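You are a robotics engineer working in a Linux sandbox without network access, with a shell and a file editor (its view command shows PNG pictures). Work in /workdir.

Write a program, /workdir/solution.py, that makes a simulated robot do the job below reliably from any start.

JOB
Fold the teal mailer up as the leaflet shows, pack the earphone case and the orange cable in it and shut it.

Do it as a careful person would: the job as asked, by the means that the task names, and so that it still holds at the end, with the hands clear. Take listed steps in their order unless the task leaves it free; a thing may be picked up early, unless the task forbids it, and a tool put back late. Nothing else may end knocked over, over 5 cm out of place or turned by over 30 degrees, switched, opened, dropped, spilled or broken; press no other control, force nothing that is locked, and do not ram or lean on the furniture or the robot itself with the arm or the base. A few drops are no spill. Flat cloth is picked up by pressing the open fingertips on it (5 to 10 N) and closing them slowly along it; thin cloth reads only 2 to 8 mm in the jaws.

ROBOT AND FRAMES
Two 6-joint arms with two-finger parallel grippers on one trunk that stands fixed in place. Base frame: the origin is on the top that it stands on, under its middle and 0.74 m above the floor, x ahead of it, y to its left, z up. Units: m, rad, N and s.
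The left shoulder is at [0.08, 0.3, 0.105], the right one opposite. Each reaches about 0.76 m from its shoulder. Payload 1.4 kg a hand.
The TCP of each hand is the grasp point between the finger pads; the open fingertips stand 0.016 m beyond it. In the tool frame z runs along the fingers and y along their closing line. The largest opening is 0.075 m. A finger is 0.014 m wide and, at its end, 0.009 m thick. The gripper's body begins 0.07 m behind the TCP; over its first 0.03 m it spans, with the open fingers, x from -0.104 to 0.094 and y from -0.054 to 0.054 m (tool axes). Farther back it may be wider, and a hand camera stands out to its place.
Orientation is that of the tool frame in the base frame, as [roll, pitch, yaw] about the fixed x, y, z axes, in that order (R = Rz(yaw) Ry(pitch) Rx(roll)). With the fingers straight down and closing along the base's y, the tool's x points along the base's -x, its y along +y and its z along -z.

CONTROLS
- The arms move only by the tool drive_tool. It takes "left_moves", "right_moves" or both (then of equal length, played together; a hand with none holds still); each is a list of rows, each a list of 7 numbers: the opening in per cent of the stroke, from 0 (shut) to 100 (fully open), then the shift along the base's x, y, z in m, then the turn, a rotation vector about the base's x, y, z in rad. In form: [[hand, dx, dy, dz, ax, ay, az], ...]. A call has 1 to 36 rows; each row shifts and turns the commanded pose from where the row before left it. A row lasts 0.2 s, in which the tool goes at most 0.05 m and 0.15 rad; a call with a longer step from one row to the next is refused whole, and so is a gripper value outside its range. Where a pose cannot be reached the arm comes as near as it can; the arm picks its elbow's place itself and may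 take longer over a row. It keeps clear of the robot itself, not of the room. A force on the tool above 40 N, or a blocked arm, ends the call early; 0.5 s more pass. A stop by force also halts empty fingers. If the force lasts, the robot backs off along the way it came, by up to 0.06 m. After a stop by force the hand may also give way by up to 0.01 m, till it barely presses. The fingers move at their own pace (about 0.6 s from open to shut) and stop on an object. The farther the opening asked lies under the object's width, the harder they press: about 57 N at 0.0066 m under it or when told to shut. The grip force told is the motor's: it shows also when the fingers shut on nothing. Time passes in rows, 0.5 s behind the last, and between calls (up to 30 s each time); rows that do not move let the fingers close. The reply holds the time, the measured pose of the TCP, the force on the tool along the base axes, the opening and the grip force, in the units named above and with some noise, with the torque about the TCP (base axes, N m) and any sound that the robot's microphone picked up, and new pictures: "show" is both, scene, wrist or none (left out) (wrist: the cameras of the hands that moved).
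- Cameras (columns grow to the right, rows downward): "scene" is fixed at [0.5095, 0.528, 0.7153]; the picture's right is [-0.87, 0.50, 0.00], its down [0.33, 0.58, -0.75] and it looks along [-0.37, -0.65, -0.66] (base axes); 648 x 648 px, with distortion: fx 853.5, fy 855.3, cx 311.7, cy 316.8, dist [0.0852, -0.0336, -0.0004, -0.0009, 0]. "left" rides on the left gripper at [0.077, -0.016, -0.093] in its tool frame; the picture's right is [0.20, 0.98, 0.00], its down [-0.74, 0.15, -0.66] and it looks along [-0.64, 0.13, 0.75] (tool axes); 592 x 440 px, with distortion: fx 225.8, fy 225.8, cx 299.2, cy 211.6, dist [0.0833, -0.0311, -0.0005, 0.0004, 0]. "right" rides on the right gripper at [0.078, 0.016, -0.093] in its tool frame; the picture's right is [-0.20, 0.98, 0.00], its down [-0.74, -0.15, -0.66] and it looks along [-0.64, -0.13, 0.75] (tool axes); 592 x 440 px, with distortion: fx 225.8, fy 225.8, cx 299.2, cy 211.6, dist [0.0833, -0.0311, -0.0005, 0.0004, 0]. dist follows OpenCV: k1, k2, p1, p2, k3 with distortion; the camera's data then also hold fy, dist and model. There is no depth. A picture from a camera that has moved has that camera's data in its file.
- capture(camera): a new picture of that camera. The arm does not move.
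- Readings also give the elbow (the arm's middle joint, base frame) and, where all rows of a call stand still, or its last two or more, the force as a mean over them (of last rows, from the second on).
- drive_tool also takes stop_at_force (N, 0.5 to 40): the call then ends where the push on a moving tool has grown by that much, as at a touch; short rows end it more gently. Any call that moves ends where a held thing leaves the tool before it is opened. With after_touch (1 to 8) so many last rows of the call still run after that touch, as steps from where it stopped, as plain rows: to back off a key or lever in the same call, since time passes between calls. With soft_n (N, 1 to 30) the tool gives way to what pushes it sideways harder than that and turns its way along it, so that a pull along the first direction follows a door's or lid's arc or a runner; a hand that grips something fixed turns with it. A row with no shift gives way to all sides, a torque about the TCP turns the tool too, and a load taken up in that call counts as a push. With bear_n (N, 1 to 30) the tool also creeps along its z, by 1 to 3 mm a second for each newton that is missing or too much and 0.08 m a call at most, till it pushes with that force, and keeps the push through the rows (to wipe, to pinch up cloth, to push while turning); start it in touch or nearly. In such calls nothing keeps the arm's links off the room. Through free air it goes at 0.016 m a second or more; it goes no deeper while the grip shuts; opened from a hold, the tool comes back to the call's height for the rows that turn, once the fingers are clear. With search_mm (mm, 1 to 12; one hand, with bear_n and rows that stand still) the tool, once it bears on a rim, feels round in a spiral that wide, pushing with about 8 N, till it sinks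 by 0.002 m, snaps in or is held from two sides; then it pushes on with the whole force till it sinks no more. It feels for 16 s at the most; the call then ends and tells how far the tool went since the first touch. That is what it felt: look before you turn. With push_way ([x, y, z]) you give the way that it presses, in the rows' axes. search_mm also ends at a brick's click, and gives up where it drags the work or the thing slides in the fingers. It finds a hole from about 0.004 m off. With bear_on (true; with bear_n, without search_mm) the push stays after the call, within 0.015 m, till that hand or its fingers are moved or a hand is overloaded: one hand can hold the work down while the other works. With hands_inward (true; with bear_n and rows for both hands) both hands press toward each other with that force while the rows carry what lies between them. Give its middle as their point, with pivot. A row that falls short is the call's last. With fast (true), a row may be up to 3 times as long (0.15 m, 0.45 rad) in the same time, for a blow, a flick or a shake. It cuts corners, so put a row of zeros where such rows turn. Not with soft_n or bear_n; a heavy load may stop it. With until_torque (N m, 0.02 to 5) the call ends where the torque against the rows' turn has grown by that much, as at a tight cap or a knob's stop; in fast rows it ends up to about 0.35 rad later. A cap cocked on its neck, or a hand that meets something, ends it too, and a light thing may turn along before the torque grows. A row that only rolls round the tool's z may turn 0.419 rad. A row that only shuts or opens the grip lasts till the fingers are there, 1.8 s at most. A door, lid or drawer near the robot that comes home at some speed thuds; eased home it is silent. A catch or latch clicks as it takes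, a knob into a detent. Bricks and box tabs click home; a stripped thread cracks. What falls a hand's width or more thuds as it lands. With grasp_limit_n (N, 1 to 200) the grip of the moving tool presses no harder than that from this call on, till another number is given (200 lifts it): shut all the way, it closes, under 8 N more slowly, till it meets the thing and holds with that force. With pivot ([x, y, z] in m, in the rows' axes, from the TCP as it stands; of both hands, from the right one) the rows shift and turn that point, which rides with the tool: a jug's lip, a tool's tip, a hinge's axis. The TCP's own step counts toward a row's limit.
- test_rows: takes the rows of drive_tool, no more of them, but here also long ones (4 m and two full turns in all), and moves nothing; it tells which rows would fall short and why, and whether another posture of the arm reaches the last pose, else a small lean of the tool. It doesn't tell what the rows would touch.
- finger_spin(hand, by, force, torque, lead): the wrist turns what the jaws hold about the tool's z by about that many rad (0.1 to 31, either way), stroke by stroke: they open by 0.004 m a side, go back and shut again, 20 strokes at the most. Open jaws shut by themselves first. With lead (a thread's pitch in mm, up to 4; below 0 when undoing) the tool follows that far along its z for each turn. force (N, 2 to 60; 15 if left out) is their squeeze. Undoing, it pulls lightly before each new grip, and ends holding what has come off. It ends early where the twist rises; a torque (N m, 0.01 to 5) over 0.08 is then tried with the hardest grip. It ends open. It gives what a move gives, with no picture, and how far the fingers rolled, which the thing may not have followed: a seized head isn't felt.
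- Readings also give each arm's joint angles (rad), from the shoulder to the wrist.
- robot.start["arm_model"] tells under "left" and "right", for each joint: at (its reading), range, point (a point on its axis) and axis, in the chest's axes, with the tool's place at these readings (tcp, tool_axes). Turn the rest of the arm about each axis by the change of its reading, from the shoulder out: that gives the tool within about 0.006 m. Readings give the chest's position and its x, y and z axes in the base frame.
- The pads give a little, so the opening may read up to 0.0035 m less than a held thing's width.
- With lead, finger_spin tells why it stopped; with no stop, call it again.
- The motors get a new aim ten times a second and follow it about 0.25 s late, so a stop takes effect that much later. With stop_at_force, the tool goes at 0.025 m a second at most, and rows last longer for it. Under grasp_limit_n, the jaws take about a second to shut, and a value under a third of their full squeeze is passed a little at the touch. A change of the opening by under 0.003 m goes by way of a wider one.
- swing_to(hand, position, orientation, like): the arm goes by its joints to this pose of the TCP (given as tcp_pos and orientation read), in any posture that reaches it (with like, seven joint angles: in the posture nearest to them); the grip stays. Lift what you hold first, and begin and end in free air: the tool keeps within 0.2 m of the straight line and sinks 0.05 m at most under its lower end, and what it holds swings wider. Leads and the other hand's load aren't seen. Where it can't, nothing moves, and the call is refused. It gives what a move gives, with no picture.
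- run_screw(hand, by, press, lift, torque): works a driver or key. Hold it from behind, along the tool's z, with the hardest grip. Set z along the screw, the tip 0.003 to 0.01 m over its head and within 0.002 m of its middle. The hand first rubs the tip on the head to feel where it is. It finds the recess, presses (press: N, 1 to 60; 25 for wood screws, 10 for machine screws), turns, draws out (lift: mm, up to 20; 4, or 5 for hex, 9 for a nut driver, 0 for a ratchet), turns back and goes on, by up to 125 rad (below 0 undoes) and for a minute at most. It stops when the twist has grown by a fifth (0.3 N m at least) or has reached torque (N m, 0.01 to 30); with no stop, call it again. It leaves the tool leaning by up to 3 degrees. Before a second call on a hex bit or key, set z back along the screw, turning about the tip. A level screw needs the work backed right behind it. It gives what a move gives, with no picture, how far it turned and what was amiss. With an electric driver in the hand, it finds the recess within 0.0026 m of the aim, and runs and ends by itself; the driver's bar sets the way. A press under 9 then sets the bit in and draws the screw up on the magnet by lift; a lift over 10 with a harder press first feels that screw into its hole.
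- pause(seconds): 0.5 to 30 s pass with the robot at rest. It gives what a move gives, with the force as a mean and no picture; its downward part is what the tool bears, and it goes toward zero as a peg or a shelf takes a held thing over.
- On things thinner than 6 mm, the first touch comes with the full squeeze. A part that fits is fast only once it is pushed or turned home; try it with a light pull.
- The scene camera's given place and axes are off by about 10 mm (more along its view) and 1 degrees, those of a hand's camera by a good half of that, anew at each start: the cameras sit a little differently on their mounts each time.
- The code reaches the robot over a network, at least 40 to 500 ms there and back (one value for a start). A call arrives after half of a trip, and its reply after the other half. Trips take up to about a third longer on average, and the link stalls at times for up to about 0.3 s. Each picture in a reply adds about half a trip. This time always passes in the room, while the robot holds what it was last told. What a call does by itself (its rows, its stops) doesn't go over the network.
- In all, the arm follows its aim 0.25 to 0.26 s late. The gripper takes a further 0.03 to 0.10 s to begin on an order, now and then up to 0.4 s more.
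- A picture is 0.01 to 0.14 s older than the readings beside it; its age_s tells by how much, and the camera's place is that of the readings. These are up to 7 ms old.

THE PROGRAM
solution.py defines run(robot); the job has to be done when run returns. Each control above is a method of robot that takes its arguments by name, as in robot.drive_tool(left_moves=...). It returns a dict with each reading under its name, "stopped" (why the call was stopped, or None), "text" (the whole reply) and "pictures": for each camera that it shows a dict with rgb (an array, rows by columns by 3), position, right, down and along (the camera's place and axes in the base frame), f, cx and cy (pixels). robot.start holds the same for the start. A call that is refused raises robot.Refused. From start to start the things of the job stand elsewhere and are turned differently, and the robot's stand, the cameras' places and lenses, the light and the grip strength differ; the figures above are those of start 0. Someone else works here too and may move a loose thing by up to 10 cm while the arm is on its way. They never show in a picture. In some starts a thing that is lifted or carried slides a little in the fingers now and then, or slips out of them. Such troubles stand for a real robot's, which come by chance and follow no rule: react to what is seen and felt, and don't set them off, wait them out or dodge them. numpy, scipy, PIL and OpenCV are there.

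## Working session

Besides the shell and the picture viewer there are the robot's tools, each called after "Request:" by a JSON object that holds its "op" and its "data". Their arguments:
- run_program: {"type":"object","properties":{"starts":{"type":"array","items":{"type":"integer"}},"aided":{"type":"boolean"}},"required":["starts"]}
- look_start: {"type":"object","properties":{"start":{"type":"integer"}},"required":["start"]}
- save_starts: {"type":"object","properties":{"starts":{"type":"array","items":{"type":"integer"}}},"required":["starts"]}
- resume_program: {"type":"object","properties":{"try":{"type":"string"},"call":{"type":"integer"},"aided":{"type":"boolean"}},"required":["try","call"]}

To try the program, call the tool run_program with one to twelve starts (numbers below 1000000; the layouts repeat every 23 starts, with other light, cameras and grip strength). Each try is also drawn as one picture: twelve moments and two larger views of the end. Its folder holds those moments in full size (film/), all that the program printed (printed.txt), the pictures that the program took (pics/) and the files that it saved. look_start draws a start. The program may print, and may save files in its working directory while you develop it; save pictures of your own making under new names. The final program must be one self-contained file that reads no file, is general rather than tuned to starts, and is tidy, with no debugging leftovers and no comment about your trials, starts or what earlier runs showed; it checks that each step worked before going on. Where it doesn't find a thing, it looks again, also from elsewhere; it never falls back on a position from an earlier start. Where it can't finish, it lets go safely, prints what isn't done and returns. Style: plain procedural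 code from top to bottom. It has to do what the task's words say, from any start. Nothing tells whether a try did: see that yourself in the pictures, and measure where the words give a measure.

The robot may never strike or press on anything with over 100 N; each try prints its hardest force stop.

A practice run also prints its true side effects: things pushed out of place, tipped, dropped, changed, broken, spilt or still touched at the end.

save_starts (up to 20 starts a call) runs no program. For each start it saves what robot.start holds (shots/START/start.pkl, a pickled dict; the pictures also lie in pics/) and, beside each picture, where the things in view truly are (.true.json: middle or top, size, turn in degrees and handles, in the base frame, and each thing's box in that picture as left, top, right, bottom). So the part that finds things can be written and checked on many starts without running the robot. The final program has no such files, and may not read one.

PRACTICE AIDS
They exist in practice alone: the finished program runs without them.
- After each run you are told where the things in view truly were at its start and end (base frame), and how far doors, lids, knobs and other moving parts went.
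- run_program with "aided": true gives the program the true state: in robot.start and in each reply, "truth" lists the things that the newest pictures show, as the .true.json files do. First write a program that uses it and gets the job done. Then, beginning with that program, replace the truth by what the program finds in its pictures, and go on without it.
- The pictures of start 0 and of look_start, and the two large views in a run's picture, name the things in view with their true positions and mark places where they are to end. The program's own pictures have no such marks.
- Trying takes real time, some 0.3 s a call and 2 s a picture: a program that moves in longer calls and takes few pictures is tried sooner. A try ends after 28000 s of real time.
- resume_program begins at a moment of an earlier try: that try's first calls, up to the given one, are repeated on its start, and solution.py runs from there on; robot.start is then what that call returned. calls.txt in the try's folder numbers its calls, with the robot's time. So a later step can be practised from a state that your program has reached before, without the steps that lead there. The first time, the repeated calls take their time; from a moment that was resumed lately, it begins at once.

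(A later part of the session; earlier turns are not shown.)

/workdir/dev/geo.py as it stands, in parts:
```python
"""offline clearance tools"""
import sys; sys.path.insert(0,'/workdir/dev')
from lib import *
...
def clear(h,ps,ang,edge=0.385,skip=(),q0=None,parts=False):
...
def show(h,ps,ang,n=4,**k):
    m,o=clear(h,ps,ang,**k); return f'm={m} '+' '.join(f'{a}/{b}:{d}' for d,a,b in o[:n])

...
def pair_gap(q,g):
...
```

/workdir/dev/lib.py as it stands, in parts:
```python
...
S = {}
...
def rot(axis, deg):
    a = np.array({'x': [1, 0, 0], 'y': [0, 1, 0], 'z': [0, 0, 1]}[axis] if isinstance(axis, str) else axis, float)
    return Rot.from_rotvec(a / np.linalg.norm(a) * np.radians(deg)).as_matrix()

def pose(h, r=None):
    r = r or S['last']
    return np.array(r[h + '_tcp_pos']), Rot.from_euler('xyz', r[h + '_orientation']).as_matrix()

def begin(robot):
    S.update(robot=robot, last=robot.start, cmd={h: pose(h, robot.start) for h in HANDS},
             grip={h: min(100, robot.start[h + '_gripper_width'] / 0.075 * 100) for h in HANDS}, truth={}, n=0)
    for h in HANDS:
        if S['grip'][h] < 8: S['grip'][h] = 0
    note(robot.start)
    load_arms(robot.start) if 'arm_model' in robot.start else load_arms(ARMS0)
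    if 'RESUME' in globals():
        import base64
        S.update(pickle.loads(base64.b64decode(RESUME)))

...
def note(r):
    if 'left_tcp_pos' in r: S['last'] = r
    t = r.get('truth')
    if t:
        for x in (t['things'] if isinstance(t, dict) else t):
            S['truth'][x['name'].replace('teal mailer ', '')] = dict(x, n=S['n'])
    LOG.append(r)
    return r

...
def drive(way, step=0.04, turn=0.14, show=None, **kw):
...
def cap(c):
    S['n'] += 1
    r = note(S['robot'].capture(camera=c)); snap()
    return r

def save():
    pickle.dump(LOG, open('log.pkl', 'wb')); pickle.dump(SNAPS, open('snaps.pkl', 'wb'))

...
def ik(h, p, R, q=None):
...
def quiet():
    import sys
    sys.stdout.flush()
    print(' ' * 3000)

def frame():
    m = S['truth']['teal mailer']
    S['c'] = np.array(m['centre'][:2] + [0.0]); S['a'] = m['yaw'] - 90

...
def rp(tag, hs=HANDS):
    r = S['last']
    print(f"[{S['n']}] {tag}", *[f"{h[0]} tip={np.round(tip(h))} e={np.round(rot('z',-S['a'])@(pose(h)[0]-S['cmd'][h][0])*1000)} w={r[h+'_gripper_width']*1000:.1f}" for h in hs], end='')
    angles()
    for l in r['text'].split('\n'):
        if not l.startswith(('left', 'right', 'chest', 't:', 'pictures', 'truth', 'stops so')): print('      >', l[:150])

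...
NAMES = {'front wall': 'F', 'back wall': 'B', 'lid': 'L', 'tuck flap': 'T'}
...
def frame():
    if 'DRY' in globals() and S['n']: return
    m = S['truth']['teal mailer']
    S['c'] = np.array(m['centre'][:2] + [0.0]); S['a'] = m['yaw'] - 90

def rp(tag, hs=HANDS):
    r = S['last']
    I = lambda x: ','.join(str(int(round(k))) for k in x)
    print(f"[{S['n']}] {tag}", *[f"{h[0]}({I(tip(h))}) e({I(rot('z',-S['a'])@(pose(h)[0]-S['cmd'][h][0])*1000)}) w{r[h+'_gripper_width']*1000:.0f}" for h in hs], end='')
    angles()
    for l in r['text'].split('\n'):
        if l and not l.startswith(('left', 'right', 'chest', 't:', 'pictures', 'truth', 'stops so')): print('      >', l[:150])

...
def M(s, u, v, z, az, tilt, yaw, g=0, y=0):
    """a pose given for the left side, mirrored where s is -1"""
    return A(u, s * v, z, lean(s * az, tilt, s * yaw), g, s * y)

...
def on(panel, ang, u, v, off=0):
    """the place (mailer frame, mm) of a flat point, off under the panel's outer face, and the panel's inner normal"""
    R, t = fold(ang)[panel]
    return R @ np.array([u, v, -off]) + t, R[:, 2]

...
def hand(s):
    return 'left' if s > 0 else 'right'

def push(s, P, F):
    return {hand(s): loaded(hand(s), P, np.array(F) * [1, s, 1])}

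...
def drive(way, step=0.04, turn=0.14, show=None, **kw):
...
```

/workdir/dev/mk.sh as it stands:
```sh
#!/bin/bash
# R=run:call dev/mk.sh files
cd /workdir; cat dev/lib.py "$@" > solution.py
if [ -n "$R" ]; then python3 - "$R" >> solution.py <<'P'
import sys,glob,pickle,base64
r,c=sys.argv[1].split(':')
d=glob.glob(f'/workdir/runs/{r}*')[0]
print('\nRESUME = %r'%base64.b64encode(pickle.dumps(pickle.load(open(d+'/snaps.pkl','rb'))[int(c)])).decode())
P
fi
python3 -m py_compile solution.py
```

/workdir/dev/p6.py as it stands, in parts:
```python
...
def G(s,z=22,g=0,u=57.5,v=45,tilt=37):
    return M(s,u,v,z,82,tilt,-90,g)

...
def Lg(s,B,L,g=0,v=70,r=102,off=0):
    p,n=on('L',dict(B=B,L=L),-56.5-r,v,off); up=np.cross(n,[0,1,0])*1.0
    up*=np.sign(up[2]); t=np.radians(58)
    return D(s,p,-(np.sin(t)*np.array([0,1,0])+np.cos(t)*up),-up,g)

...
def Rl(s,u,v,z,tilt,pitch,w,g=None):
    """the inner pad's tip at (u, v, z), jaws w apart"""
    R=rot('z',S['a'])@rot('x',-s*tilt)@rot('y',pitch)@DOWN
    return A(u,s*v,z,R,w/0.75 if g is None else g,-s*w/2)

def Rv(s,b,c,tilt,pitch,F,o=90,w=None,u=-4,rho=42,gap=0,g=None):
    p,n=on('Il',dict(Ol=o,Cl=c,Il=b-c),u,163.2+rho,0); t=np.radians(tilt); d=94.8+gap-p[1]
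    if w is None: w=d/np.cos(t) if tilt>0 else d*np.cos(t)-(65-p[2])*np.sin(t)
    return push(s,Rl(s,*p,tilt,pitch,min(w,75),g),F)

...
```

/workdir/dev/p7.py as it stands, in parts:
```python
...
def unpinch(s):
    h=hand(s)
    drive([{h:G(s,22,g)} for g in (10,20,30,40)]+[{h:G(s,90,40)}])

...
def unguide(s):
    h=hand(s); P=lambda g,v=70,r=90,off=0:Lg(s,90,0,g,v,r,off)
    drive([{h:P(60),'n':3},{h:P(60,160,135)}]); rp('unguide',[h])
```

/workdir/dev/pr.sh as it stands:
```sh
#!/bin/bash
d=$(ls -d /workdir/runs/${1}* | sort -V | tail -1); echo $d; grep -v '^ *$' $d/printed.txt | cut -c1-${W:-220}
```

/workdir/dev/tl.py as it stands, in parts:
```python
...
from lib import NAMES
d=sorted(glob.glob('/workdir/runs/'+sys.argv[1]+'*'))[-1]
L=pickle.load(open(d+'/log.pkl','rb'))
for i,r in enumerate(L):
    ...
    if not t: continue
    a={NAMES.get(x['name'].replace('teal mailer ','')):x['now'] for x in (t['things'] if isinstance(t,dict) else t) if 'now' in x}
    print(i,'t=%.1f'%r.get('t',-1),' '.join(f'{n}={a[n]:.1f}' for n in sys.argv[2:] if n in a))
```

View /tmp/a.png

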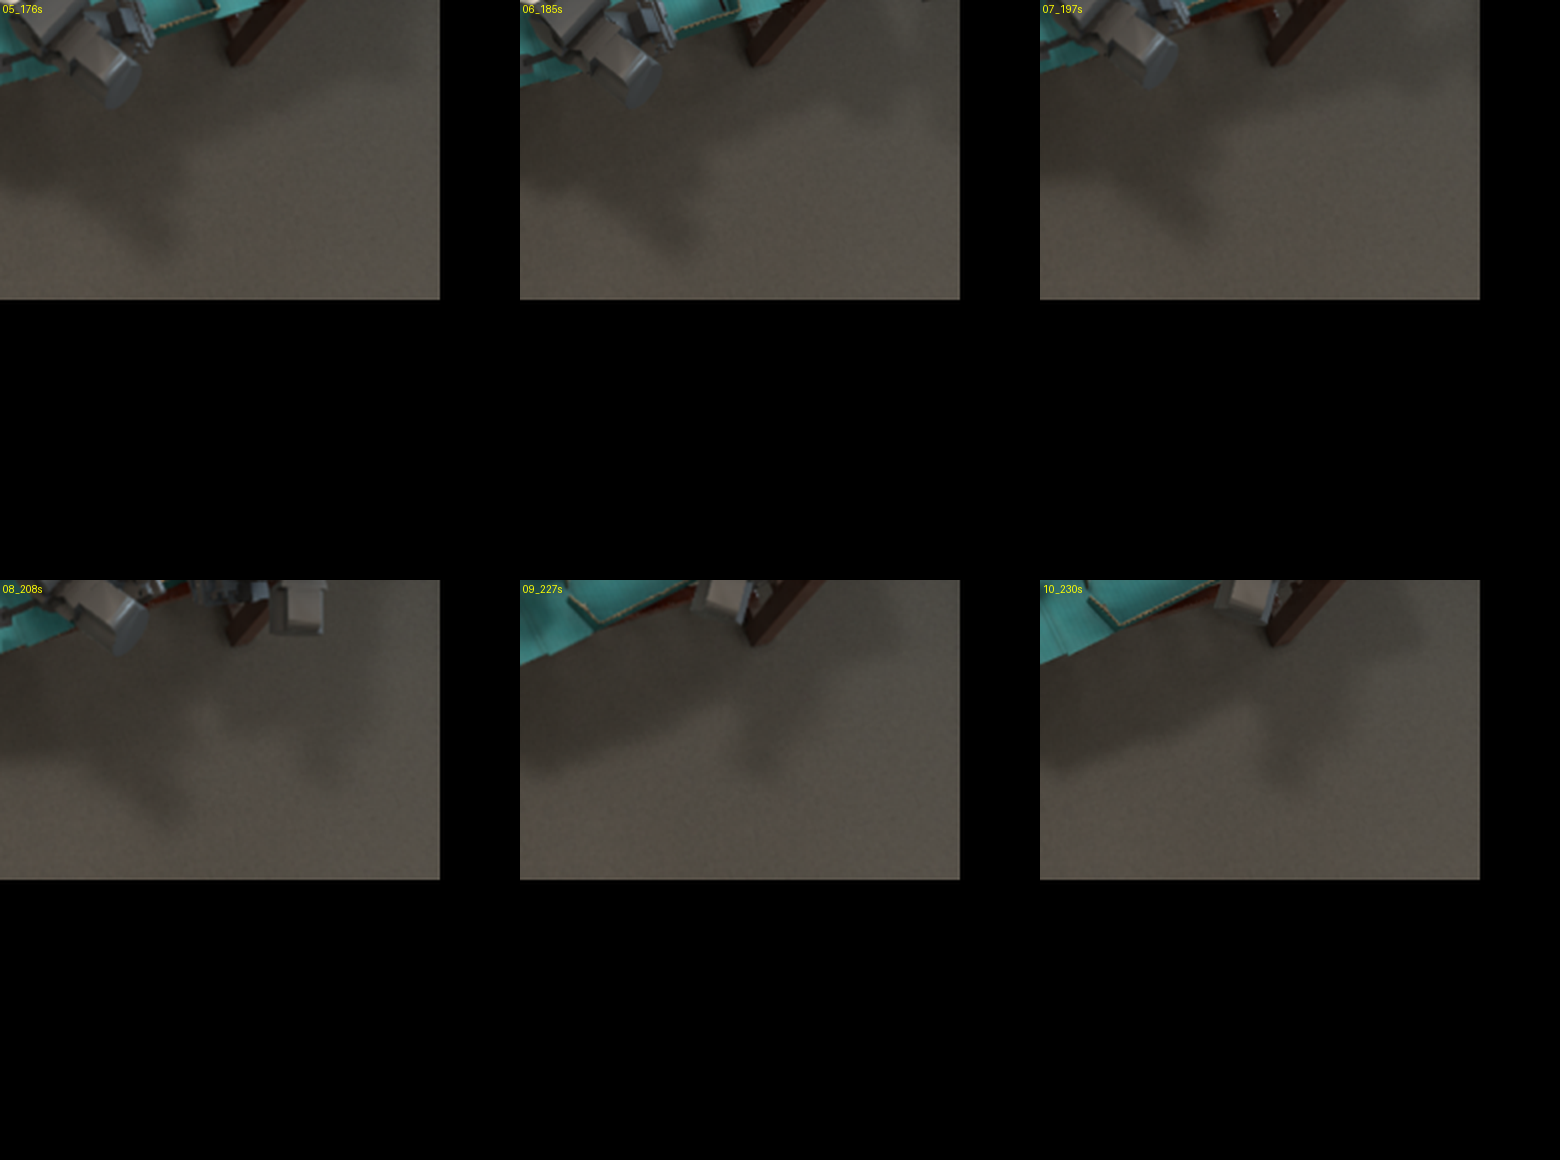

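```bash
cd /workdir; cat > dev/chk.py <<'E'
#!/usr/bin/env python3
"""chk.py run hand from to : measured hand against true box"""
import sys,glob; sys.path.insert(0,'/workdir/dev')
from geo import *
d=sorted(glob.glob('/workdir/runs/'+sys.argv[1]+'*'))[-1]; h=sys.argv[2]
L=pickle.load(open(d+'/log.pkl','rb')); n0=min(pickle.load(open(d+'/snaps.pkl','rb')))-1
ang={}
for i,r in enumerate(L):
    t=r.get('truth') or []
    for x in (t['things'] if isinstance(t,dict) else t):
        n=x['name'].replace('teal mailer ','')
        if n in NAMES: ang[NAMES[n]]=x['now']
        if n=='teal mailer': S['c']=np.array(x['centre'][:2]+[0]); S['a']=x['yaw']-90
    if 'left_tcp_pos' not in r or not int(sys.argv[3])<=n0+i<=int(sys.argv[4]): continue
    p,R=pose(h,r); g=r[h+'_gripper_width']/0.00075
    Rm=rot('z',-S['a'])@R; m,o=clear(h,(p,R,g),ang,parts=True)
    tp=rot('z',-S['a'])@(p+R[:,2]*0.018-S['c'])*1000; cam=rot('z',-S['a'])@(p+R@[.077,-.016 if h=='left' else .016,-.093]-S['c'])*1000
    print(n0+i,'tip',np.round(tp),'cam',np.round(cam),'tilt %.0f pitch %.0f yaw %.0f'%(np.degrees(np.arcsin(-Rm[1,2])),np.degrees(np.arcsin(-Rm[0,2])),np.degrees(np.arcsin(-Rm[0,1]))),' '.join(f'{a}/{b}:{d}' for d,a,b in o[:7]))
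E
chmod +x dev/chk.py; dev/chk.py 056 left 65 80; python3 -c "
from PIL import Image; print(Image.open('/workdir/runs/056_start16/film/08_208s.png').size)"; ls runs/056*/pics; grep -n "heard" runs/056*/printed.txt | head
```

```text
65 tip [ 13. 107.  82.] cam [-10. 216. 160.] tilt 52 pitch 25 yaw -2 Il/fing:12 Cl/fing:26 Ol/fing:26 EFl/fing:39 table/fing:41 F/fing:44 EBl/fing:55
66 tip [ 7. 74. 51.] cam [-23. 135. 169.] tilt 29 pitch 22 yaw -4 Ol/fing:7 EFl/fing:11 Il/fing:13 F/fing:16 Cl/fing:17 EBl/fing:34 table/fing:34
67 tip [ 7. 74. 51.] cam [-22. 135. 169.] tilt 29 pitch 22 yaw -4 Ol/fing:7 EFl/fing:10 Il/fing:13 F/fing:16 Cl/fing:17 EBl/fing:33 table/fing:34
68 tip [ 7. 74. 51.] cam [-22. 135. 169.] tilt 29 pitch 22 yaw -4 Ol/fing:7 EFl/fing:10 Il/fing:13 F/fing:16 Cl/fing:17 EBl/fing:33 table/fing:34
69 tip [ 8. 74. 50.] cam [-22. 135. 168.] tilt 29 pitch 22 yaw -4 Ol/fing:7 EFl/fing:10 Il/fing:13 F/fing:16 Cl/fing:17 EBl/fing:33 table/fing:34
70 tip [ 9. 72. 49.] cam [-22. 133. 167.] tilt 29 pitch 22 yaw -4 Ol/fing:5 EFl/fing:9 Il/fing:13 F/fing:14 Cl/fing:16 EBl/fing:23 Wl/cam:23
72 tip [ 5. 73. 35.] cam [-47. 111. 155.] tilt 24 pitch 13 yaw -1 Wl/cam:-1 Ol/fing:7 L/cam:8 Il/fing:9 EFl/fing:11 F/fing:12 EBl/fing:15
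73 tip [ 6. 77. 34.] cam [-52.  97. 156.] tilt 14 pitch 10 yaw -4 L/cam:-1 Wl/cam:-1 Ol/fing:5 T/cam:6 Il/fing:7 EFl/fing:8 Cl/fing:9
74 tip [15. 94. 55.] cam [-47.  79. 176.] tilt -9 pitch 8 yaw -16 L/cam:-1 T/cam:-1 Wl/cam:0 Cl/fing:8 Ol/fing:8 Il/fing:11 EFl/fing:13
75 tip [16. 95. 44.] cam [-44.  68. 163.] tilt -8 pitch 9 yaw -4 Il/fing:-1 Cl/fing:0 EFl/fing:2 Ol/fing:2 L/cam:4 Wl/cam:7 F/fing:9
76 tip [16. 96. 40.] cam [-46.  67. 158.] tilt -7 pitch 8 yaw -2 Cl/fing:-1 Il/fing:-1 EFl/fing:1 Ol/fing:3 L/cam:4 Wl/cam:6 F/fing:8
77 tip [16. 96. 40.] cam [-46.  67. 157.] tilt -7 pitch 8 yaw -2 Il/fing:-1 Cl/fing:0 EFl/fing:1 Ol/fing:3 L/cam:4 Wl/cam:6 F/fing:8
78 tip [16. 96. 36.] cam [-46.  66. 154.] tilt -8 pitch 8 yaw -2 Cl/fing:-1 Il/fing:-1 EFl/fing:1 Ol/fing:2 L/cam:4 F/fing:5 Wl/cam:6
79 tip [15. 96. 40.] cam [-47.  68. 158.] tilt -8 pitch 8 yaw -2 Cl/fing:-1 Il/fing:-1 EFl/fing:0 Ol/fing:3 L/cam:4 Wl/cam:6 F/fing:9
80 tip [24. 91. 86.] cam [-39.  62. 203.] tilt -8 pitch 7 yaw -2 T/cam:16 L/cam:22 Wl/cam:31 Cl/fing:32 Il/fing:32 Ol/fing:36 EFl/fing:37
(640, 400)
087_scene.json
087_scene.png
100_scene.json
100_scene.png
112_scene.json
112_scene.png
```

```bash
cd /workdir; cat > /tmp/s2.py <<'E'
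import sys; sys.path.insert(0,'/workdir/dev')
from geo import *
exec(open('/workdir/dev/p6.py').read())
for a in (0,10,20):
  for c in ((0.315,0.02),(0.315,0.06),(0.29,0.02),(0.29,0.06),(0.265,0.02),(0.265,0.06),(0.24,0.02)):
    S['c']=np.array([*c,0]); S['a']=a; o=[]
    for tilt,z in ((-10,36),(-5,36),(0,36),(0,75),(10,75),(52,82)):
        best=None
        for p in range(0,45,1):
            P=Rl(1,-8,84 if tilt<50 else 105,z,tilt,p,18); q,m=ik('left',*P[:2])
            if m>0.02: best=p
            else: break
        o.append(best)
    print(a,c,o)
E
python3 /tmp/s2.py; S=2.2 C=2 CROP=270,220,520,480 python3 dev/sheet.py @056 '100_scene' '112_scene'
```

```text
0 (0.315, 0.02) [18, 22, 25, 17, 22, 26]
0 (0.315, 0.06) [21, 24, 26, 18, 23, 22]
0 (0.29, 0.02) [22, 26, 29, 20, 26, 29]
0 (0.29, 0.06) [25, 28, 30, 21, 26, 25]
0 (0.265, 0.02) [26, 30, 33, 23, 29, 32]
0 (0.265, 0.06) [29, 32, 34, 24, 29, 27]
0 (0.24, 0.02) [30, 34, 37, 27, 33, 35]
10 (0.315, 0.02) [22, 27, 31, 22, 29, 36]
10 (0.315, 0.06) [25, 29, 32, 23, 29, 32]
10 (0.29, 0.02) [27, 32, 36, 26, 33, 39]
10 (0.29, 0.06) [30, 33, 37, 26, 32, 34]
10 (0.265, 0.02) [32, 37, 41, 30, 37, 42]
10 (0.265, 0.06) [34, 38, 41, 30, 36, 37]
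10 (0.24, 0.02) [38, 43, 44, 35, 42, 44]
20 (0.315, 0.02) [30, 36, 40, 30, 39, 44]
20 (0.315, 0.06) [31, 36, 40, 29, 37, 41]
20 (0.29, 0.02) [36, 41, 44, 35, 43, 44]
20 (0.29, 0.06) [37, 42, 44, 34, 41, 44]
20 (0.265, 0.02) [43, 44, 44, 40, 44, 44]
20 (0.265, 0.06) [43, 44, 44, 38, 44, 44]
20 (0.24, 0.02) [44, 44, 44, 44, 44, 44]
/workdir/runs/056_start16 2 (1100, 572)
```

View /tmp/a.png

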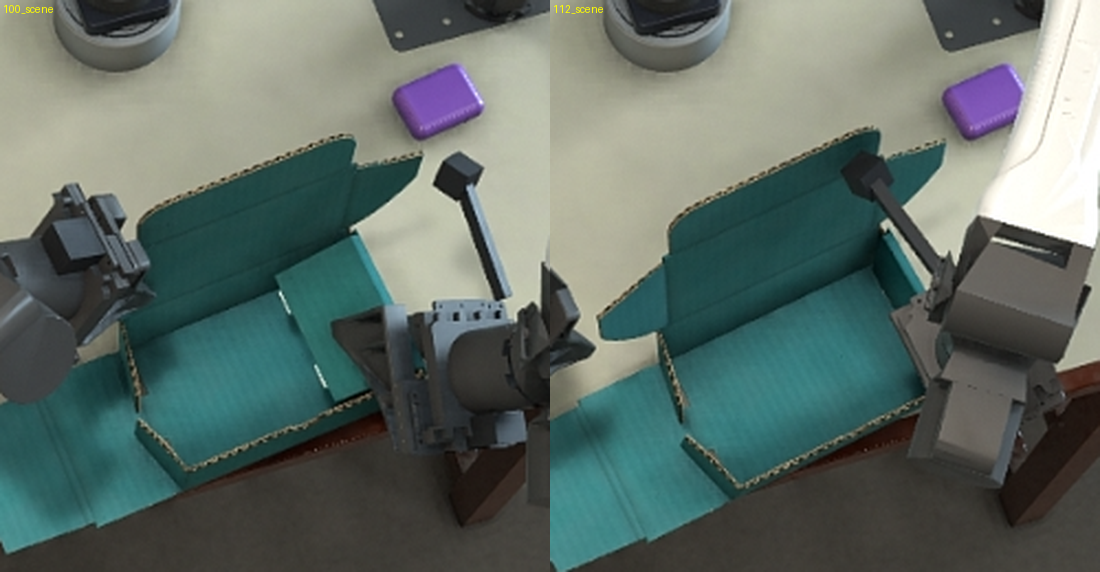

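```bash
cd /workdir; cat >> dev/p7.py <<'E'

def carry(c,a,poses,n=8,**kw):
    c0,a0=S['c'],S['a']; way=[]
    for f in np.linspace(0,1,n+1)[1:]:
        S['c']=c0+(np.array([*c,0])-c0)*f; S['a']=a0+(a-a0)*f; way.append(poses())
    drive(way,step=0.01,**kw)

PITCH=25
def raise_side(s):
    h=hand(s)
    def f(o,b,tilt,pitch,off,F,w=0):
        p,n=on('Il',dict(Ol=o,Cl=b*.6,Il=b*.4),0,163.2+42,off)
        return push(s,Rl(s,*p,tilt,pitch,w),n*F)
    drive([f(25,6,58,5,16,0),f(45,8,58,10,10,1),f(65,10,60,14,7,1)],step=0.012); rp('raise')
    carry((0.305,0.02*s),15*s,lambda:{**f(65,10,60,14,7,1),hand(-s):G(-s)}); rp('turned'); frame()
    drive([{**push(-s,G(-s),(0,0,-14)),**f(70,10,60,20,6,1)},dict(f(75,10,60,22,5,1,75),n=4),f(90,14,60,24,3,1.5,75)],step=0.012); rp('raise')
    drive([dict(Rv(s,35,25,56,25,(0,-2,-1),w=72),n=2),dict(Rv(s,55,42,48,25,(0,-2,-2),gap=2),n=2),dict(Rv(s,72,55,40,25,(0,-1,-3)),n=2),dict(Rv(s,87,63,33,25,(0,-1,-4)),n=2)],step=0.012); rp('V')

def guide_lid(s):
    h=hand(s); P=lambda g,v=70,r=85,off=-8:Lg(s,90,0,g,v,r,off)
    drive([{h:P(100,150,125,4)},{h:P(100,off=4),'step':0.02},{h:P(50,off=-2),'n':3}]+[{h:P(g)} for g in (42,35,28,22,16,11,11)]); rp('guide')

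def latch(s):
    h=hand(s); U=-8
    V=lambda b,c,t,rho:dict(Rv(s,b,c,t,PITCH,(0,0,-4),u=U,rho=rho),n=2)
    drive([V(108,88,25,40),V(130,100,14,36)]); rp('roll',[h])
    drive([V(148,100,2,33),V(158,100,-8,32)]); rp('deep',[h])
    P=lambda t,D:push(s,Rl(s,U,83,37,t,PITCH,14,0),(0,0,-D))
    drive([dict(P(-8,6),n=6)]); rp('shut',[h])
    drive([dict(P(-8,6),n=4)],grasp_limit_n=11); rp('light',[h])
    for D in (16,24):
        drive([P(-8,D)],step=0.006); rp('down',[h])
        if 'click' in S['heard']: break
    drive([P(-8,2)],step=0.012)
    p,R=pose(h)
    drive([{h:(p,R,50),'n':3},{h:(p+rot('z',S['a'])@[0,0.008*s,0.045],rot(rot('z',S['a'])[:,0],-10*s)@R,50)}],step=0.015,grasp_limit_n=200); rp('out',[h])
E
cat > dev/m.py <<'E'

def run(robot):
    begin(robot); S['ang']=None; s=1; h='left'
    raise_side(s)
    drive([{'right':G(-1)}],step=0.012); unpinch(-1); rp('free'); frame()
    drive([{'right':M(-1,30,150,110,88,50,-90,100)}]); guide_lid(-1); frame()
    latch(s)
    unguide(-1)
    cap('scene')
    save(); quiet()
E
R=056:64 dev/mk.sh dev/p6.py dev/p7.py dev/m.py; python3 dev/dry.py 16
```

```text
dry okDRY call 81 right margin 0.03 row 5 [ 0.08  0.06  1.86  1.5   0.58 -1.9 ]
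```

Request:
{"op": "resume_program", "data": {"try": "056_start16", "call": 64, "aided": true}}

```text
start 16: the program ran to its end; ended at 231 s after 18 calls; force stops 0; side effects: parcel right inner is still touched; picture: runs/057_start16/film.png
truly, at the start (base frame, m): teal mailer middle [0.182, -0.076, 0.002], turned 77.0 degrees; earphone case middle [0.148, 0.215, 0.01], turned 98.0 degrees; teal mailer inside top [0.179, -0.075, 0.003], turned 77.0 degrees; orange cable middle [0.228, -0.438, 0.009], turned 178.0 degrees; yellow cloth middle [0.181, -0.615, 0.006]; teal mailer right inner wall middle [0.226, 0.113, 0.002], turned to 0.0 degrees (shut 90.0, open 0.0); blue towel middle [-0.093, -0.617, 0.01]; teal mailer right wall top middle [0.218, 0.08, 0.002], turned to 0.0 degrees (shut 90.0, open 0.0); teal mailer left inner wall middle [0.139, -0.265, 0.002], turned to 0.0 degrees (shut 90.0, open 0.0); teal mailer right front ear middle [0.292, 0.017, 0.002], turned to -0.0 degrees (shut 90.0, open 0.0); teal mailer right outer wall middle [0.21, 0.046, 0.002], turned to -0.0 degrees (shut 90.0, open 0.0); teal mailer left wall top middle [0.147, -0.232, 0.002], turned to 0.0 degrees (shut 90.0, open 0.0); teal mailer left front ear middle [0.241, -0.207, 0.002], turned to -0.0 degrees (shut 90.0, open 0.0); teal mailer left outer wall middle [0.155, -0.198, 0.002], turned to -0.0 degrees (shut 90.0, open 0.0); teal mailer right back ear middle [0.123, 0.056, 0.002], turned to 0.0 degrees (shut 90.0, open 0.0); teal mailer left back ear middle [0.072, -0.169, 0.002], turned to 0.0 degrees (shut 90.0, open 0.0)
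truly, at the end (base frame, m): teal mailer middle [0.306, 0.02, 0.002], turned 99.0 degrees; earphone case middle [0.148, 0.215, 0.01], turned 98.0 degrees; teal mailer inside top [0.302, 0.019, 0.003], turned 99.0 degrees; orange cable middle [0.228, -0.438, 0.009], turned 178.0 degrees; teal mailer right inner wall middle [0.291, 0.119, 0.067], turned to 71.6 degrees (shut 90.0, open 0.0); teal mailer right back ear middle [0.253, 0.108, 0.036], turned to 78.0 degrees (shut 90.0, open 0.0); teal mailer right wall top middle [0.286, 0.148, 0.056], turned to 39.5 degrees (shut 90.0, open 0.0); teal mailer right front ear middle [0.326, 0.114, 0.034], turned to 90.0 degrees (shut 90.0, open 0.0); teal mailer right outer wall middle [0.289, 0.13, 0.027], turned to 53.8 degrees (shut 90.0, open 0.0); teal mailer left lid wing middle [0.245, -0.096, 0.118], turned to 10.4 degrees (shut 90.0, open 0.0); teal mailer right lid wing middle [0.209, 0.111, 0.117], turned to 0.0 degrees (shut 90.0, open 0.0); teal mailer lid middle [0.225, 0.007, 0.117], turned to 0.5 degrees (shut 90.0, open 0.0); teal mailer back wall middle [0.243, 0.01, 0.032], turned to 77.5 degrees (shut 90.0, open 0.0); teal mailer front wall middle [0.364, 0.028, 0.033], turned to 84.8 degrees (shut 90.0, open 0.0); teal mailer left back ear middle [0.281, -0.079, 0.036], turned to 80.6 degrees (shut 90.0, open 0.0); teal mailer left front ear middle [0.355, -0.071, 0.034], turned to 72.8 degrees (shut 90.0, open 0.0)
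truly, parts that move: teal mailer right inner wall turns from 90 (shut) to 0 (open) degrees: 0 at the start, 0 to 123.6 on the way, 71.6 at the end; teal mailer right wall top turns from 90 (shut) to 0 (open) degrees: 0 at the start, 0 to 68.9 on the way, 39.5 at the end; teal mailer left inner wall turns from 90 (shut) to 0 (open) degrees: 0 at the start, 0 to 0.5 on the way, 0.5 at the end; teal mailer right front ear turns from 90 (shut) to 0 (open) degrees: -0 at the start, -0 to 90.2 on the way, 90 at the end; teal mailer right outer wall turns from 90 (shut) to 0 (open) degrees: -0 at the start, -0 to 90.5 on the way, 53.8 at the end; teal mailer left wall top turns from 90 (shut) to 0 (open) degrees: 0 at the start, 0 to 0.9 on the way, 0.8 at the end; teal mailer left front ear turns from 90 (shut) to 0 (open) degrees: -0 at the start, -0 to 72.8 on the way, 72.8 at the end; teal mailer left outer wall turns from 90 (shut) to 0 (open) degrees: -0 at the start, -0 to 9.3 on the way, 0.6 at the end
```

```bash
cd /workdir; dev/pr.sh; dev/chk.py 057 left 72 82
```

```text
/workdir/runs/057_start16
[65] raise l(2,140,101) e(2,2,-5) w0 r(55,-49,20) e(20,28,43) w2   [314, 17, 2] 96.0 0 B=77 Cl=26 EBl=76 EBr=81 EFl=85 EFr=73 F=88 Il=9 Ol=49
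[66] turned l(2,139,101) e(2,0,-5) w0 r(57,-47,24) e(-1,-2,2) w2   [305, 16, 2] 108.0 1 B=76 Cl=21 EBl=77 EBr=81 EFl=86 EFr=73 F=88 Il=6 Ol=54
[67] raise l(1,102,87) e(0,-2,5) w75 r(58,-47,21) e(18,20,43) w2   [307, 15, 2] 110.0 0 B=76 Cl=34 EBl=84 EBr=81 EFl=88 EFr=73 F=90 Il=12 Ol=74
[68] V l(-2,70,51) e(-4,-2,7) w59 r(58,-47,21) e(18,20,43) w2   [307, 15, 2] 110.0 0 B=77 Cl=68 EBl=98 EBr=81 EFl=90 EFr=73 F=89 Il=30 Ol=90
[70] free l(-2,70,51) e(-3,-2,7) w59 r(56,-46,82) e(-1,-1,-8) w30   [308, 14, 2] 111.0 0 B=77 Cl=69 EBl=99 EBr=81 EFl=90 EFr=73 F=89 Il=30 Ol=90
REACH ['right hand out of reach, approached as far as the arm can: row 5 (row 5: joint 4 at its end (1 is at the shoulder); short by 0.032 m and 0.052 rad)']
STOPPED None
[72] guide l(0,73,51) e(-3,-2,7) w59 r(-31,-149,119) e(0,0,0) w75   [308, 14, 2] 111.0 0 B=77 Cl=69 EBl=99 EBr=81 EFl=90 F=89 Il=30 Ol=90 Wr=14
[73] roll l(-5,73,36) e(-2,-6,10) w38   [309, 5, 2] 111.0 0 B=77 Cl=58 EBl=89 EBr=81 EFl=90 EFr=73 F=85 Il=82 Ol=88 Wr=13
[74] deep l(1,79,40) e(1,-4,16) w26   [313, 7, 3] 109.0 2 B=78 Cl=52 EBl=90 EBr=81 EFl=90 EFr=73 F=86 Il=105 Ol=89 Wr=11
[75] shut l(5,81,38) e(1,-4,18) w8   [316, 2, 2] 107.0 1 B=78 Cl=56 EBl=90 EBr=81 EFl=90 EFr=73 F=87 Il=124 Ol=90 Wr=14
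[76] light l(3,80,38) e(-1,-6,18) w10   [316, 1, 2] 108.0 1 B=79 Cl=55 EBl=90 EBr=81 EFl=90 EFr=73 F=87 Il=122 Ol=90 Wr=11
[77] down l(4,78,36) e(-19,-1,43) w10   [316, 1, 2] 108.0 0 B=80 Cl=56 EBl=90 EBr=81 EFl=90 EFr=73 F=87 Il=122 Ol=90 Wr=10
[78] down l(6,78,35) e(-34,3,62) w10   [316, 1, 2] 108.0 0 B=81 Cl=58 EBl=90 EBr=81 EFl=90 EFr=73 F=87 Il=121 Ol=90 Wr=9
[80] out l(4,82,80) e(1,-4,-3) w38   [312, -4, 2] 104.0 0 B=81 Cl=39 EBl=80 EBr=81 EFl=90 EFr=73 F=85 Il=72 Ol=54 Wr=11
REACH ['right hand out of reach, approached as far as the arm can: row 7 (row 7: joint 4 at its end (1 is at the shoulder); short by 0.028 m and 0.0 rad)']
STOPPED None
[81] unguide r(-58,-135,126) e(0,0,0) w45   [306, 20, 2] 99.0 0 B=78 Cl=40 EBl=78 EBr=81 EFl=90 EFr=73 F=85 Il=72 Ol=54 Wr=10
72 tip [-0. 73. 51.] cam [-22. 134. 171.] tilt 28 pitch 26 yaw -3 Ol/fing:6 EFl/fing:9 Il/fing:11 F/fing:15 Cl/fing:16 EBl/fing:29 table/fing:33
73 tip [-3. 82. 36.] cam [-27. 101. 168.] tilt 14 pitch 24 yaw -0 F/fing:3 Il/fing:4 Ol/fing:6 EFl/fing:11 Cl/fing:12 EBl/fing:17 Cl/body:33
74 tip [-4. 87. 40.] cam [-31.  60. 170.] tilt -4 pitch 23 yaw 1 F/fing:2 Cl/fing:3 Il/fing:3 Ol/fing:3 EFl/fing:8 EBl/fing:12 F/body:35
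75 tip [-4. 95. 38.] cam [-34.  70. 169.] tilt -3 pitch 22 yaw 2 Cl/fing:-1 EFl/fing:-1 Il/fing:1 Ol/fing:1 F/fing:3 EBl/fing:8 L/cam:30
76 tip [-4. 94. 38.] cam [-33.  69. 168.] tilt -3 pitch 22 yaw 2 Cl/fing:-1 EFl/fing:-1 Il/fing:0 Ol/fing:1 F/fing:2 EBl/fing:8 Wl/cam:28
77 tip [-3. 93. 36.] cam [-34.  67. 166.] tilt -3 pitch 21 yaw 2 Cl/fing:-1 Il/fing:-1 EFl/fing:0 F/fing:1 Ol/fing:2 EBl/fing:8 L/cam:25
78 tip [-2. 93. 35.] cam [-33.  67. 164.] tilt -3 pitch 21 yaw 2 Cl/fing:-1 F/fing:-1 Il/fing:-1 EFl/fing:0 Ol/fing:1 EBl/fing:8 L/cam:24
79 tip [-4. 95. 38.] cam [-34.  68. 168.] tilt -4 pitch 22 yaw 2 Cl/fing:-1 EFl/fing:-1 Il/fing:0 Ol/fing:1 F/fing:2 EBl/fing:6 L/cam:23
80 tip [ -5. 100.  80.] cam [-36.  94. 213.] tilt 7 pitch 21 yaw 5 Il/fing:15 Cl/fing:25 EFl/fing:31 Ol/fing:31 T/cam:33 F/fing:43 L/cam:44
81 tip [-12.  75.  80.] cam [-41.  65. 212.] tilt 9 pitch 20 yaw 10 Il/fing:16 Cl/fing:30 T/cam:31 EFl/fing:32 EBl/fing:35 Ol/fing:36 L/cam:42
```

```bash
cd /workdir; cat > /tmp/s2.py <<'E'
import sys; sys.path.insert(0,'/workdir/dev')
from geo import *
exec(open('/workdir/dev/p6.py').read())
for a,c in ((20,(0.305,0.0)),(20,(0.305,0.02)),(15,(0.29,0.02))):
    S['c']=np.array([*c,0]); S['a']=a
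    RR=[Rl(1,-8,45,55,0,30,50),Rl(1,-8,83,37,-8,20,14)]
    qs=[ik('left',*P[:2]) for P in RR]; print(a,c,[round(q[1],2) for q in qs], 'G',ik('right',*G(-1)[:2])[1].round(2),ik('right',*G(-1,90)[:2])[1].round(2))
    for az in (80,90,100):
      for tilt in (50,56,62):
        P=M(-1,-2,76,52,az,tilt,-90,40); q,m=ik('right',*P[:2]); m2=ik('right',*M(-1,-2,76,80,az,tilt,-90,40)[:2])[1]
        print('  ',az,tilt,round(m2,2),show('right',P,dict(B=90,F=90,EFr=80,EBr=80,Wr=10),skip=('EFr','EBr'),n=3),[round(pair_gap({'left':x[0],'right':q},{'left':40,'right':40})[0]*1000) for x in qs])
E
python3 /tmp/s2.py
```

```text
20 (0.305, 0.0) [np.float64(0.1), np.float64(0.16)] G 0.47 0.21
   80 50 0.21 m=0.32 Wr/body:4 T/body:18 L/body:19 [78, 69]
   80 56 0.15 m=0.25 Wr/body:6 F/fing:23 Ir/cam:25 [84, 78]
   80 62 0.07 m=0.17 Wr/body:8 Ir/cam:11 table/cam:14 [90, 88]
   90 50 0.46 m=0.53 T/body:-1 Wr/body:-1 L/body:4 [87, 83]
   90 56 0.44 m=0.46 Wr/body:-1 L/body:13 T/body:13 [93, 91]
   90 62 0.36 m=0.36 Wr/body:-1 Ir/cam:10 table/cam:13 [100, 99]
   100 50 0.64 m=0.64 T/body:-1 Wr/body:-1 L/body:0 [94, 90]
   100 56 0.58 m=0.58 Wr/fing:-1 L/body:6 T/body:7 [101, 98]
   100 62 0.47 m=0.47 Wr/fing:-1 Ir/cam:6 table/cam:9 [109, 105]
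20 (0.305, 0.02) [np.float64(0.1), np.float64(0.17)] G 0.48 0.22
   80 50 0.26 m=0.37 Wr/body:4 T/body:18 L/body:19 [78, 72]
   80 56 0.22 m=0.32 Wr/body:6 F/fing:23 Ir/cam:25 [84, 81]
   80 62 0.14 m=0.24 Wr/body:8 Ir/cam:11 table/cam:14 [90, 90]
   90 50 0.52 m=0.62 T/body:-1 Wr/body:-1 L/body:4 [87, 84]
   90 56 0.53 m=0.56 Wr/body:-1 L/body:13 T/body:13 [93, 91]
   90 62 0.45 m=0.45 Wr/body:-1 Ir/cam:10 table/cam:13 [100, 99]
   100 50 0.71 m=0.71 T/body:-1 Wr/body:-1 L/body:0 [94, 90]
   100 56 0.59 m=0.59 Wr/fing:-1 L/body:6 T/body:7 [101, 97]
   100 62 0.48 m=0.48 Wr/fing:-1 Ir/cam:6 table/cam:9 [109, 105]
15 (0.29, 0.02) [np.float64(0.08), np.float64(0.16)] G 0.62 0.37
   80 50 0.44 m=0.55 Wr/body:4 T/body:18 L/body:19 [78, 76]
   80 56 0.42 m=0.53 Wr/body:6 F/fing:23 Ir/cam:25 [84, 83]
   80 62 0.38 m=0.46 Wr/body:8 Ir/cam:11 table/cam:14 [90, 90]
   90 50 0.69 m=0.69 T/body:-1 Wr/body:-1 L/body:4 [87, 84]
   90 56 0.57 m=0.57 Wr/body:-1 L/body:13 T/body:13 [93, 91]
   90 62 0.46 m=0.46 Wr/body:-1 Ir/cam:10 table/cam:13 [100, 99]
   100 50 0.75 m=0.75 T/body:-1 Wr/body:-1 L/body:0 [94, 90]
   100 56 0.64 m=0.64 Wr/fing:-1 L/body:6 T/body:7 [101, 97]
   100 62 0.53 m=0.53 Wr/fing:-1 Ir/cam:6 table/cam:9 [109, 105]
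```

```bash
cd /workdir; cat >> dev/p7.py <<'E'

def raise_side(s):
    h=hand(s)
    def f(o,b,tilt,pitch,off,F,w=0):
        p,n=on('Il',dict(Ol=o,Cl=b*.6,Il=b*.4),0,163.2+42,off)
        return push(s,Rl(s,*p,tilt,pitch,w),n*F)
    drive([f(25,6,58,5,16,0),f(45,8,58,10,10,1),f(65,10,60,14,7,1)],step=0.012); rp('raise')
    carry((0.297,0.025*s),12*s,lambda:{**f(65,10,60,14,7,1),hand(-s):G(-s)}); rp('turned'); frame()
    drive([{**push(-s,G(-s),(0,0,-14)),**f(70,10,60,20,6,1)},dict(f(75,10,60,22,5,1,75),n=4),f(90,14,60,24,3,1.5,75)],step=0.012); rp('raise')
    drive([dict(Rv(s,35,25,56,25,(0,-2,-1),w=72),n=2),dict(Rv(s,55,42,48,26,(0,-2,-2),gap=2),n=2),dict(Rv(s,72,55,40,28,(0,-1,-3)),n=2),dict(Rv(s,87,63,33,29,(0,-1,-4)),n=2)],step=0.012); rp('V')

def E(s,z,w,u=0,v=76,tilt=57):
    return M(s,u,v,z,77,tilt,-90,w/0.75)

def press_ears(s,D=8):
    h=hand(s)
    drive([{h:E(s,85,54,0)},{h:E(s,68,54,-2),'step':0.012}]); rp('over',[h])
    drive([dict(push(s,E(s,62,54,-2),(0,0,-4)),n=2)]+[dict(push(s,E(s,z,w,u),(0,0,-f)),n=2) for z,w,u,f in ((59,46,-1,6),(57,38,0,D),(56,32,0,D))]); rp('pressed',[h])

def latch(s):
    h=hand(s); U=-8
    V=lambda b,c,t,pitch,rho,u=U:dict(Rv(s,b,c,t,pitch,(0,0,-4),u=u,rho=rho),n=2)
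    drive([V(90,66,15,29,40,-4),V(94,70,0,28,38,-5)]); rp('upright',[h])
    drive([V(110,90,-2,25,36,-6),V(130,100,-4,22,34)]); rp('roll',[h])
    drive([V(148,100,-6,20,32),V(158,100,-8,20,31)]); rp('deep',[h])
    P=lambda t,D:push(s,Rl(s,U,85,37,t,20,14,0),(0,0,-D))
    drive([dict(P(-8,6),n=6)]); rp('shut',[h])
    drive([dict(P(-8,6),n=4)],grasp_limit_n=11); rp('light',[h])
    for D in (16,24):
        drive([P(-8,D)],step=0.006); rp('down',[h])
        if 'click' in S['heard']: break
    drive([P(-8,2)],step=0.012)
    p,R=pose(h)
    drive([{h:(p,R,50),'n':3},{h:(p+rot('z',S['a'])@[0.01,0.008*s,0.045],rot(rot('z',S['a'])[:,0],-10*s)@R,50)}],step=0.015,grasp_limit_n=200); rp('out',[h])
E
cat > dev/m.py <<'E'

def run(robot):
    begin(robot); S['ang']=None; s=1; h='left'
    raise_side(s)
    drive([{'right':G(-1)}],step=0.012); unpinch(-1); rp('free'); frame()
    press_ears(-1); frame()
    latch(s)
    drive([{'right':E(-1,58,32),'step':0.015},{'right':E(-1,90,32,10,110)}]); rp('off')
    cap('scene')
    save(); quiet()
E
R=056:64 dev/mk.sh dev/p6.py dev/p7.py dev/m.py; python3 dev/dry.py 16
```

```text
dry ok
```

Request:
{"op": "resume_program", "data": {"try": "056_start16", "call": 64, "aided": true}}

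```text
start 16: the program ran to its end; ended at 233 s after 19 calls; force stops 0; side effects: none; picture: runs/058_start16/film.png
truly, at the start (base frame, m): teal mailer middle [0.182, -0.076, 0.002], turned 77.0 degrees; earphone case middle [0.148, 0.215, 0.01], turned 98.0 degrees; teal mailer inside top [0.179, -0.075, 0.003], turned 77.0 degrees; orange cable middle [0.228, -0.438, 0.009], turned 178.0 degrees; yellow cloth middle [0.181, -0.615, 0.006]; teal mailer right inner wall middle [0.226, 0.113, 0.002], turned to 0.0 degrees (shut 90.0, open 0.0); blue towel middle [-0.093, -0.617, 0.01]; teal mailer right wall top middle [0.218, 0.08, 0.002], turned to 0.0 degrees (shut 90.0, open 0.0); teal mailer left inner wall middle [0.139, -0.265, 0.002], turned to 0.0 degrees (shut 90.0, open 0.0); teal mailer right front ear middle [0.292, 0.017, 0.002], turned to -0.0 degrees (shut 90.0, open 0.0); teal mailer right outer wall middle [0.21, 0.046, 0.002], turned to -0.0 degrees (shut 90.0, open 0.0); teal mailer left wall top middle [0.147, -0.232, 0.002], turned to 0.0 degrees (shut 90.0, open 0.0); teal mailer left front ear middle [0.241, -0.207, 0.002], turned to -0.0 degrees (shut 90.0, open 0.0); teal mailer left outer wall middle [0.155, -0.198, 0.002], turned to -0.0 degrees (shut 90.0, open 0.0); teal mailer right back ear middle [0.123, 0.056, 0.002], turned to 0.0 degrees (shut 90.0, open 0.0); teal mailer left back ear middle [0.072, -0.169, 0.002], turned to 0.0 degrees (shut 90.0, open 0.0)
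truly, at the end (base frame, m): teal mailer middle [0.299, 0.015, 0.002], turned 109.0 degrees; earphone case middle [0.148, 0.215, 0.01], turned 98.0 degrees; teal mailer inside top [0.295, 0.014, 0.003], turned 109.0 degrees; orange cable middle [0.228, -0.438, 0.009], turned 178.0 degrees; teal mailer right inner wall middle [0.265, 0.114, 0.07], turned to 65.8 degrees (shut 90.0, open 0.0); teal mailer right wall top middle [0.256, 0.141, 0.054], turned to 39.4 degrees (shut 90.0, open 0.0); teal mailer left front ear middle [0.362, -0.067, 0.032], turned to 70.9 degrees (shut 90.0, open 0.0); teal mailer right front ear middle [0.3, 0.11, 0.032], turned to 91.5 degrees (shut 90.0, open 0.0); teal mailer right outer wall middle [0.262, 0.122, 0.026], turned to 51.4 degrees (shut 90.0, open 0.0); teal mailer right back ear middle [0.233, 0.093, 0.035], turned to 79.0 degrees (shut 90.0, open 0.0); teal mailer left back ear middle [0.294, -0.087, 0.035], turned to 78.4 degrees (shut 90.0, open 0.0); teal mailer left lid wing middle [0.265, -0.106, 0.119], turned to 13.5 degrees (shut 90.0, open 0.0); teal mailer right lid wing middle [0.192, 0.09, 0.118], turned to 0.0 degrees (shut 90.0, open 0.0); teal mailer left outer wall middle [0.339, -0.103, 0.002], turned to 0.5 degrees (shut 90.0, open 0.0); teal mailer left wall top middle [0.35, -0.136, 0.002], turned to 0.8 degrees (shut 90.0, open 0.0); teal mailer front wall middle [0.353, 0.034, 0.033], turned to 88.8 degrees (shut 90.0, open 0.0)
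truly, parts that move: teal mailer right inner wall turns from 90 (shut) to 0 (open) degrees: 0 at the start, 0 to 112.6 on the way, 65.8 at the end; teal mailer right wall top turns from 90 (shut) to 0 (open) degrees: 0 at the start, 0 to 69.1 on the way, 39.4 at the end; teal mailer left inner wall turns from 90 (shut) to 0 (open) degrees: 0 at the start, 0 to 0.5 on the way, 0.5 at the end; teal mailer right front ear turns from 90 (shut) to 0 (open) degrees: -0 at the start, -0 to 102.7 on the way, 91.5 at the end; teal mailer right outer wall turns from 90 (shut) to 0 (open) degrees: -0 at the start, -0 to 90.8 on the way, 51.4 at the end; teal mailer left wall top turns from 90 (shut) to 0 (open) degrees: 0 at the start, 0 to 0.9 on the way, 0.8 at the end; teal mailer left front ear turns from 90 (shut) to 0 (open) degrees: -0 at the start, -0 to 72.7 on the way, 70.9 at the end; teal mailer left outer wall turns from 90 (shut) to 0 (open) degrees: -0 at the start, -0 to 9.3 on the way, 0.5 at the end
```

```bash
cd /workdir; dev/pr.sh; dev/chk.py 058 left 72 82
```

```text
/workdir/runs/058_start16
[65] raise l(2,141,101) e(2,2,-5) w0 r(55,-49,20) e(20,28,43) w2   [314, 17, 2] 96.0 0 B=77 Cl=27 EBl=75 EBr=81 EFl=85 EFr=73 F=89 Il=8 Ol=48
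[66] turned l(2,140,101) e(2,0,-4) w0 r(57,-47,23) e(-1,-2,1) w2   [297, 20, 2] 105.0 1 B=77 Cl=23 EBl=77 EBr=81 EFl=86 EFr=73 F=88 Il=6 Ol=52
[67] raise l(0,103,81) e(-1,0,0) w75 r(57,-48,21) e(19,22,42) w2   [297, 18, 2] 107.0 0 B=76 Cl=24 EBl=88 EBr=81 EFl=89 EFr=73 F=89 Il=7 Ol=84
[68] V l(-2,71,52) e(-4,-1,9) w59 r(57,-48,21) e(19,22,42) w2   [297, 18, 2] 107.0 0 B=77 Cl=69 EBl=99 EBr=81 EFl=91 EFr=73 F=89 Il=31 Ol=90
[70] free l(-2,71,52) e(-4,-1,9) w59 r(56,-46,84) e(-1,-1,-6) w30   [298, 18, 2] 108.0 0 B=77 Cl=69 EBl=99 EBr=81 EFl=91 EFr=73 F=89 Il=31 Ol=90
[71] over r(-4,-75,70) e(-2,1,2) w54   [298, 18, 2] 108.0 0 Cl=69 EBl=99 EBr=81 EFl=91 EFr=73 F=89 Il=31 Ol=90 Wr=14
[72] pressed r(-1,-81,49) e(0,9,20) w32   [298, 18, 2] 108.0 0 Cl=69 EBl=99 EBr=78 EFl=91 EFr=64 F=91 Il=31 Ol=90 Wr=14
[73] upright l(-2,74,62) e(-5,3,8) w45   [298, 17, 2] 108.0 0 Cl=66 EBl=97 EBr=78 EFl=91 EFr=66 F=91 Il=45 Ol=90 Wr=14
[74] roll l(-1,78,55) e(0,1,22) w37   [298, 16, 2] 108.0 0 Cl=63 EBl=96 EBr=78 EFl=93 EFr=67 F=91 Il=61 Ol=90 Wr=14
[75] deep l(-3,83,53) e(-3,0,26) w25   [298, 15, 2] 109.0 0 Cl=58 EBl=95 EBr=78 EFl=103 EFr=69 F=91 Il=84 Ol=91 Wr=14
[76] shut l(-4,87,53) e(-7,-1,30) w14   [297, 14, 2] 110.0 0 Cl=49 EBl=92 EBr=78 EFl=95 EFr=69 F=91 Il=113 Ol=90 Wr=14
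[77] light l(-4,87,53) e(-7,-1,31) w15   [297, 14, 2] 110.0 0 Cl=49 EBl=92 EBr=78 EFl=94 EFr=69 F=91 Il=113 Ol=90 Wr=14
[78] down l(-3,87,52) e(-24,5,53) w14   [297, 14, 2] 110.0 0 Cl=52 EBl=92 EBr=78 EFl=94 EFr=69 F=91 Il=112 Ol=90 Wr=14
[79] down l(-3,88,48) e(-38,10,68) w14   [297, 14, 2] 110.0 0 Cl=54 EBl=92 EBr=78 EFl=93 EFr=69 F=91 Il=112 Ol=90 Wr=14
[81] out l(4,93,93) e(0,-1,-4) w37   [299, 15, 2] 109.0 0 Cl=39 EBl=79 EBr=78 EFl=92 EFr=68 F=92 Il=66 Ol=52 Wr=14
[82] off l(4,93,93) e(0,-1,-4) w37 r(8,-108,91) e(-2,1,1) w32   [299, 15, 2] 109.0 0 Cl=39 EBl=79 EBr=78 EFl=92 EFr=71 F=89 Il=66 Ol=51 Wr=14
72 tip [ 1. 73. 52.] cam [-11. 134. 173.] tilt 27 pitch 30 yaw -3 Ol/fing:5 EFl/fing:8 Il/fing:11 F/fing:13 Cl/fing:16 EBl/fing:30 table/fing:33
73 tip [-1. 75. 62.] cam [-20.  58. 195.] tilt -1 pitch 27 yaw -1 Cl/fing:4 Ol/fing:4 Il/fing:9 EFl/fing:11 F/fing:16 EBl/fing:29 T/cam:52
74 tip [-1. 80. 55.] cam [-33.  57. 185.] tilt -3 pitch 21 yaw -1 Cl/fing:3 Ol/fing:3 EFl/fing:9 Il/fing:9 F/fing:14 EBl/fing:24 L/cam:37
75 tip [-1. 86. 53.] cam [-39.  60. 180.] tilt -6 pitch 18 yaw -2 Cl/fing:2 Ol/fing:2 Il/fing:5 EFl/fing:10 F/fing:13 EBl/fing:21 L/cam:29
76 tip [ 1. 91. 53.] cam [-35.  64. 182.] tilt -6 pitch 19 yaw -2 Cl/fing:0 Ol/fing:0 Il/fing:1 EFl/fing:5 F/fing:13 EBl/fing:20 L/cam:34
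77 tip [ 1. 91. 53.] cam [-35.  64. 182.] tilt -6 pitch 19 yaw -2 Cl/fing:2 Il/fing:2 Ol/fing:2 EFl/fing:6 F/fing:13 EBl/fing:20 L/cam:34
78 tip [ 2. 91. 52.] cam [-36.  64. 179.] tilt -6 pitch 19 yaw -2 Cl/fing:1 Ol/fing:1 Il/fing:2 EFl/fing:6 F/fing:12 EBl/fing:19 L/cam:32
79 tip [ 2. 91. 48.] cam [-38.  63. 175.] tilt -7 pitch 18 yaw -3 Cl/fing:1 Il/fing:1 Ol/fing:1 EFl/fing:5 F/fing:9 EBl/fing:18 L/cam:29
80 tip [ 0. 92. 52.] cam [-39.  64. 179.] tilt -7 pitch 18 yaw -3 Il/fing:1 Cl/fing:3 Ol/fing:3 EFl/fing:5 F/fing:12 EBl/fing:18 L/cam:29
81 tip [ 6. 96. 93.] cam [-32.  88. 223.] tilt 2 pitch 19 yaw -2 Il/fing:20 Cl/fing:42 EFl/fing:44 F/fing:46 T/cam:46 Ol/fing:48 EBl/fing:58
82 tip [ 6. 96. 93.] cam [-32.  89. 224.] tilt 2 pitch 19 yaw -2 Il/fing:20 Cl/fing:42 EFl/fing:43 T/cam:46 F/fing:48 Ol/fing:48 EBl/fing:58
```

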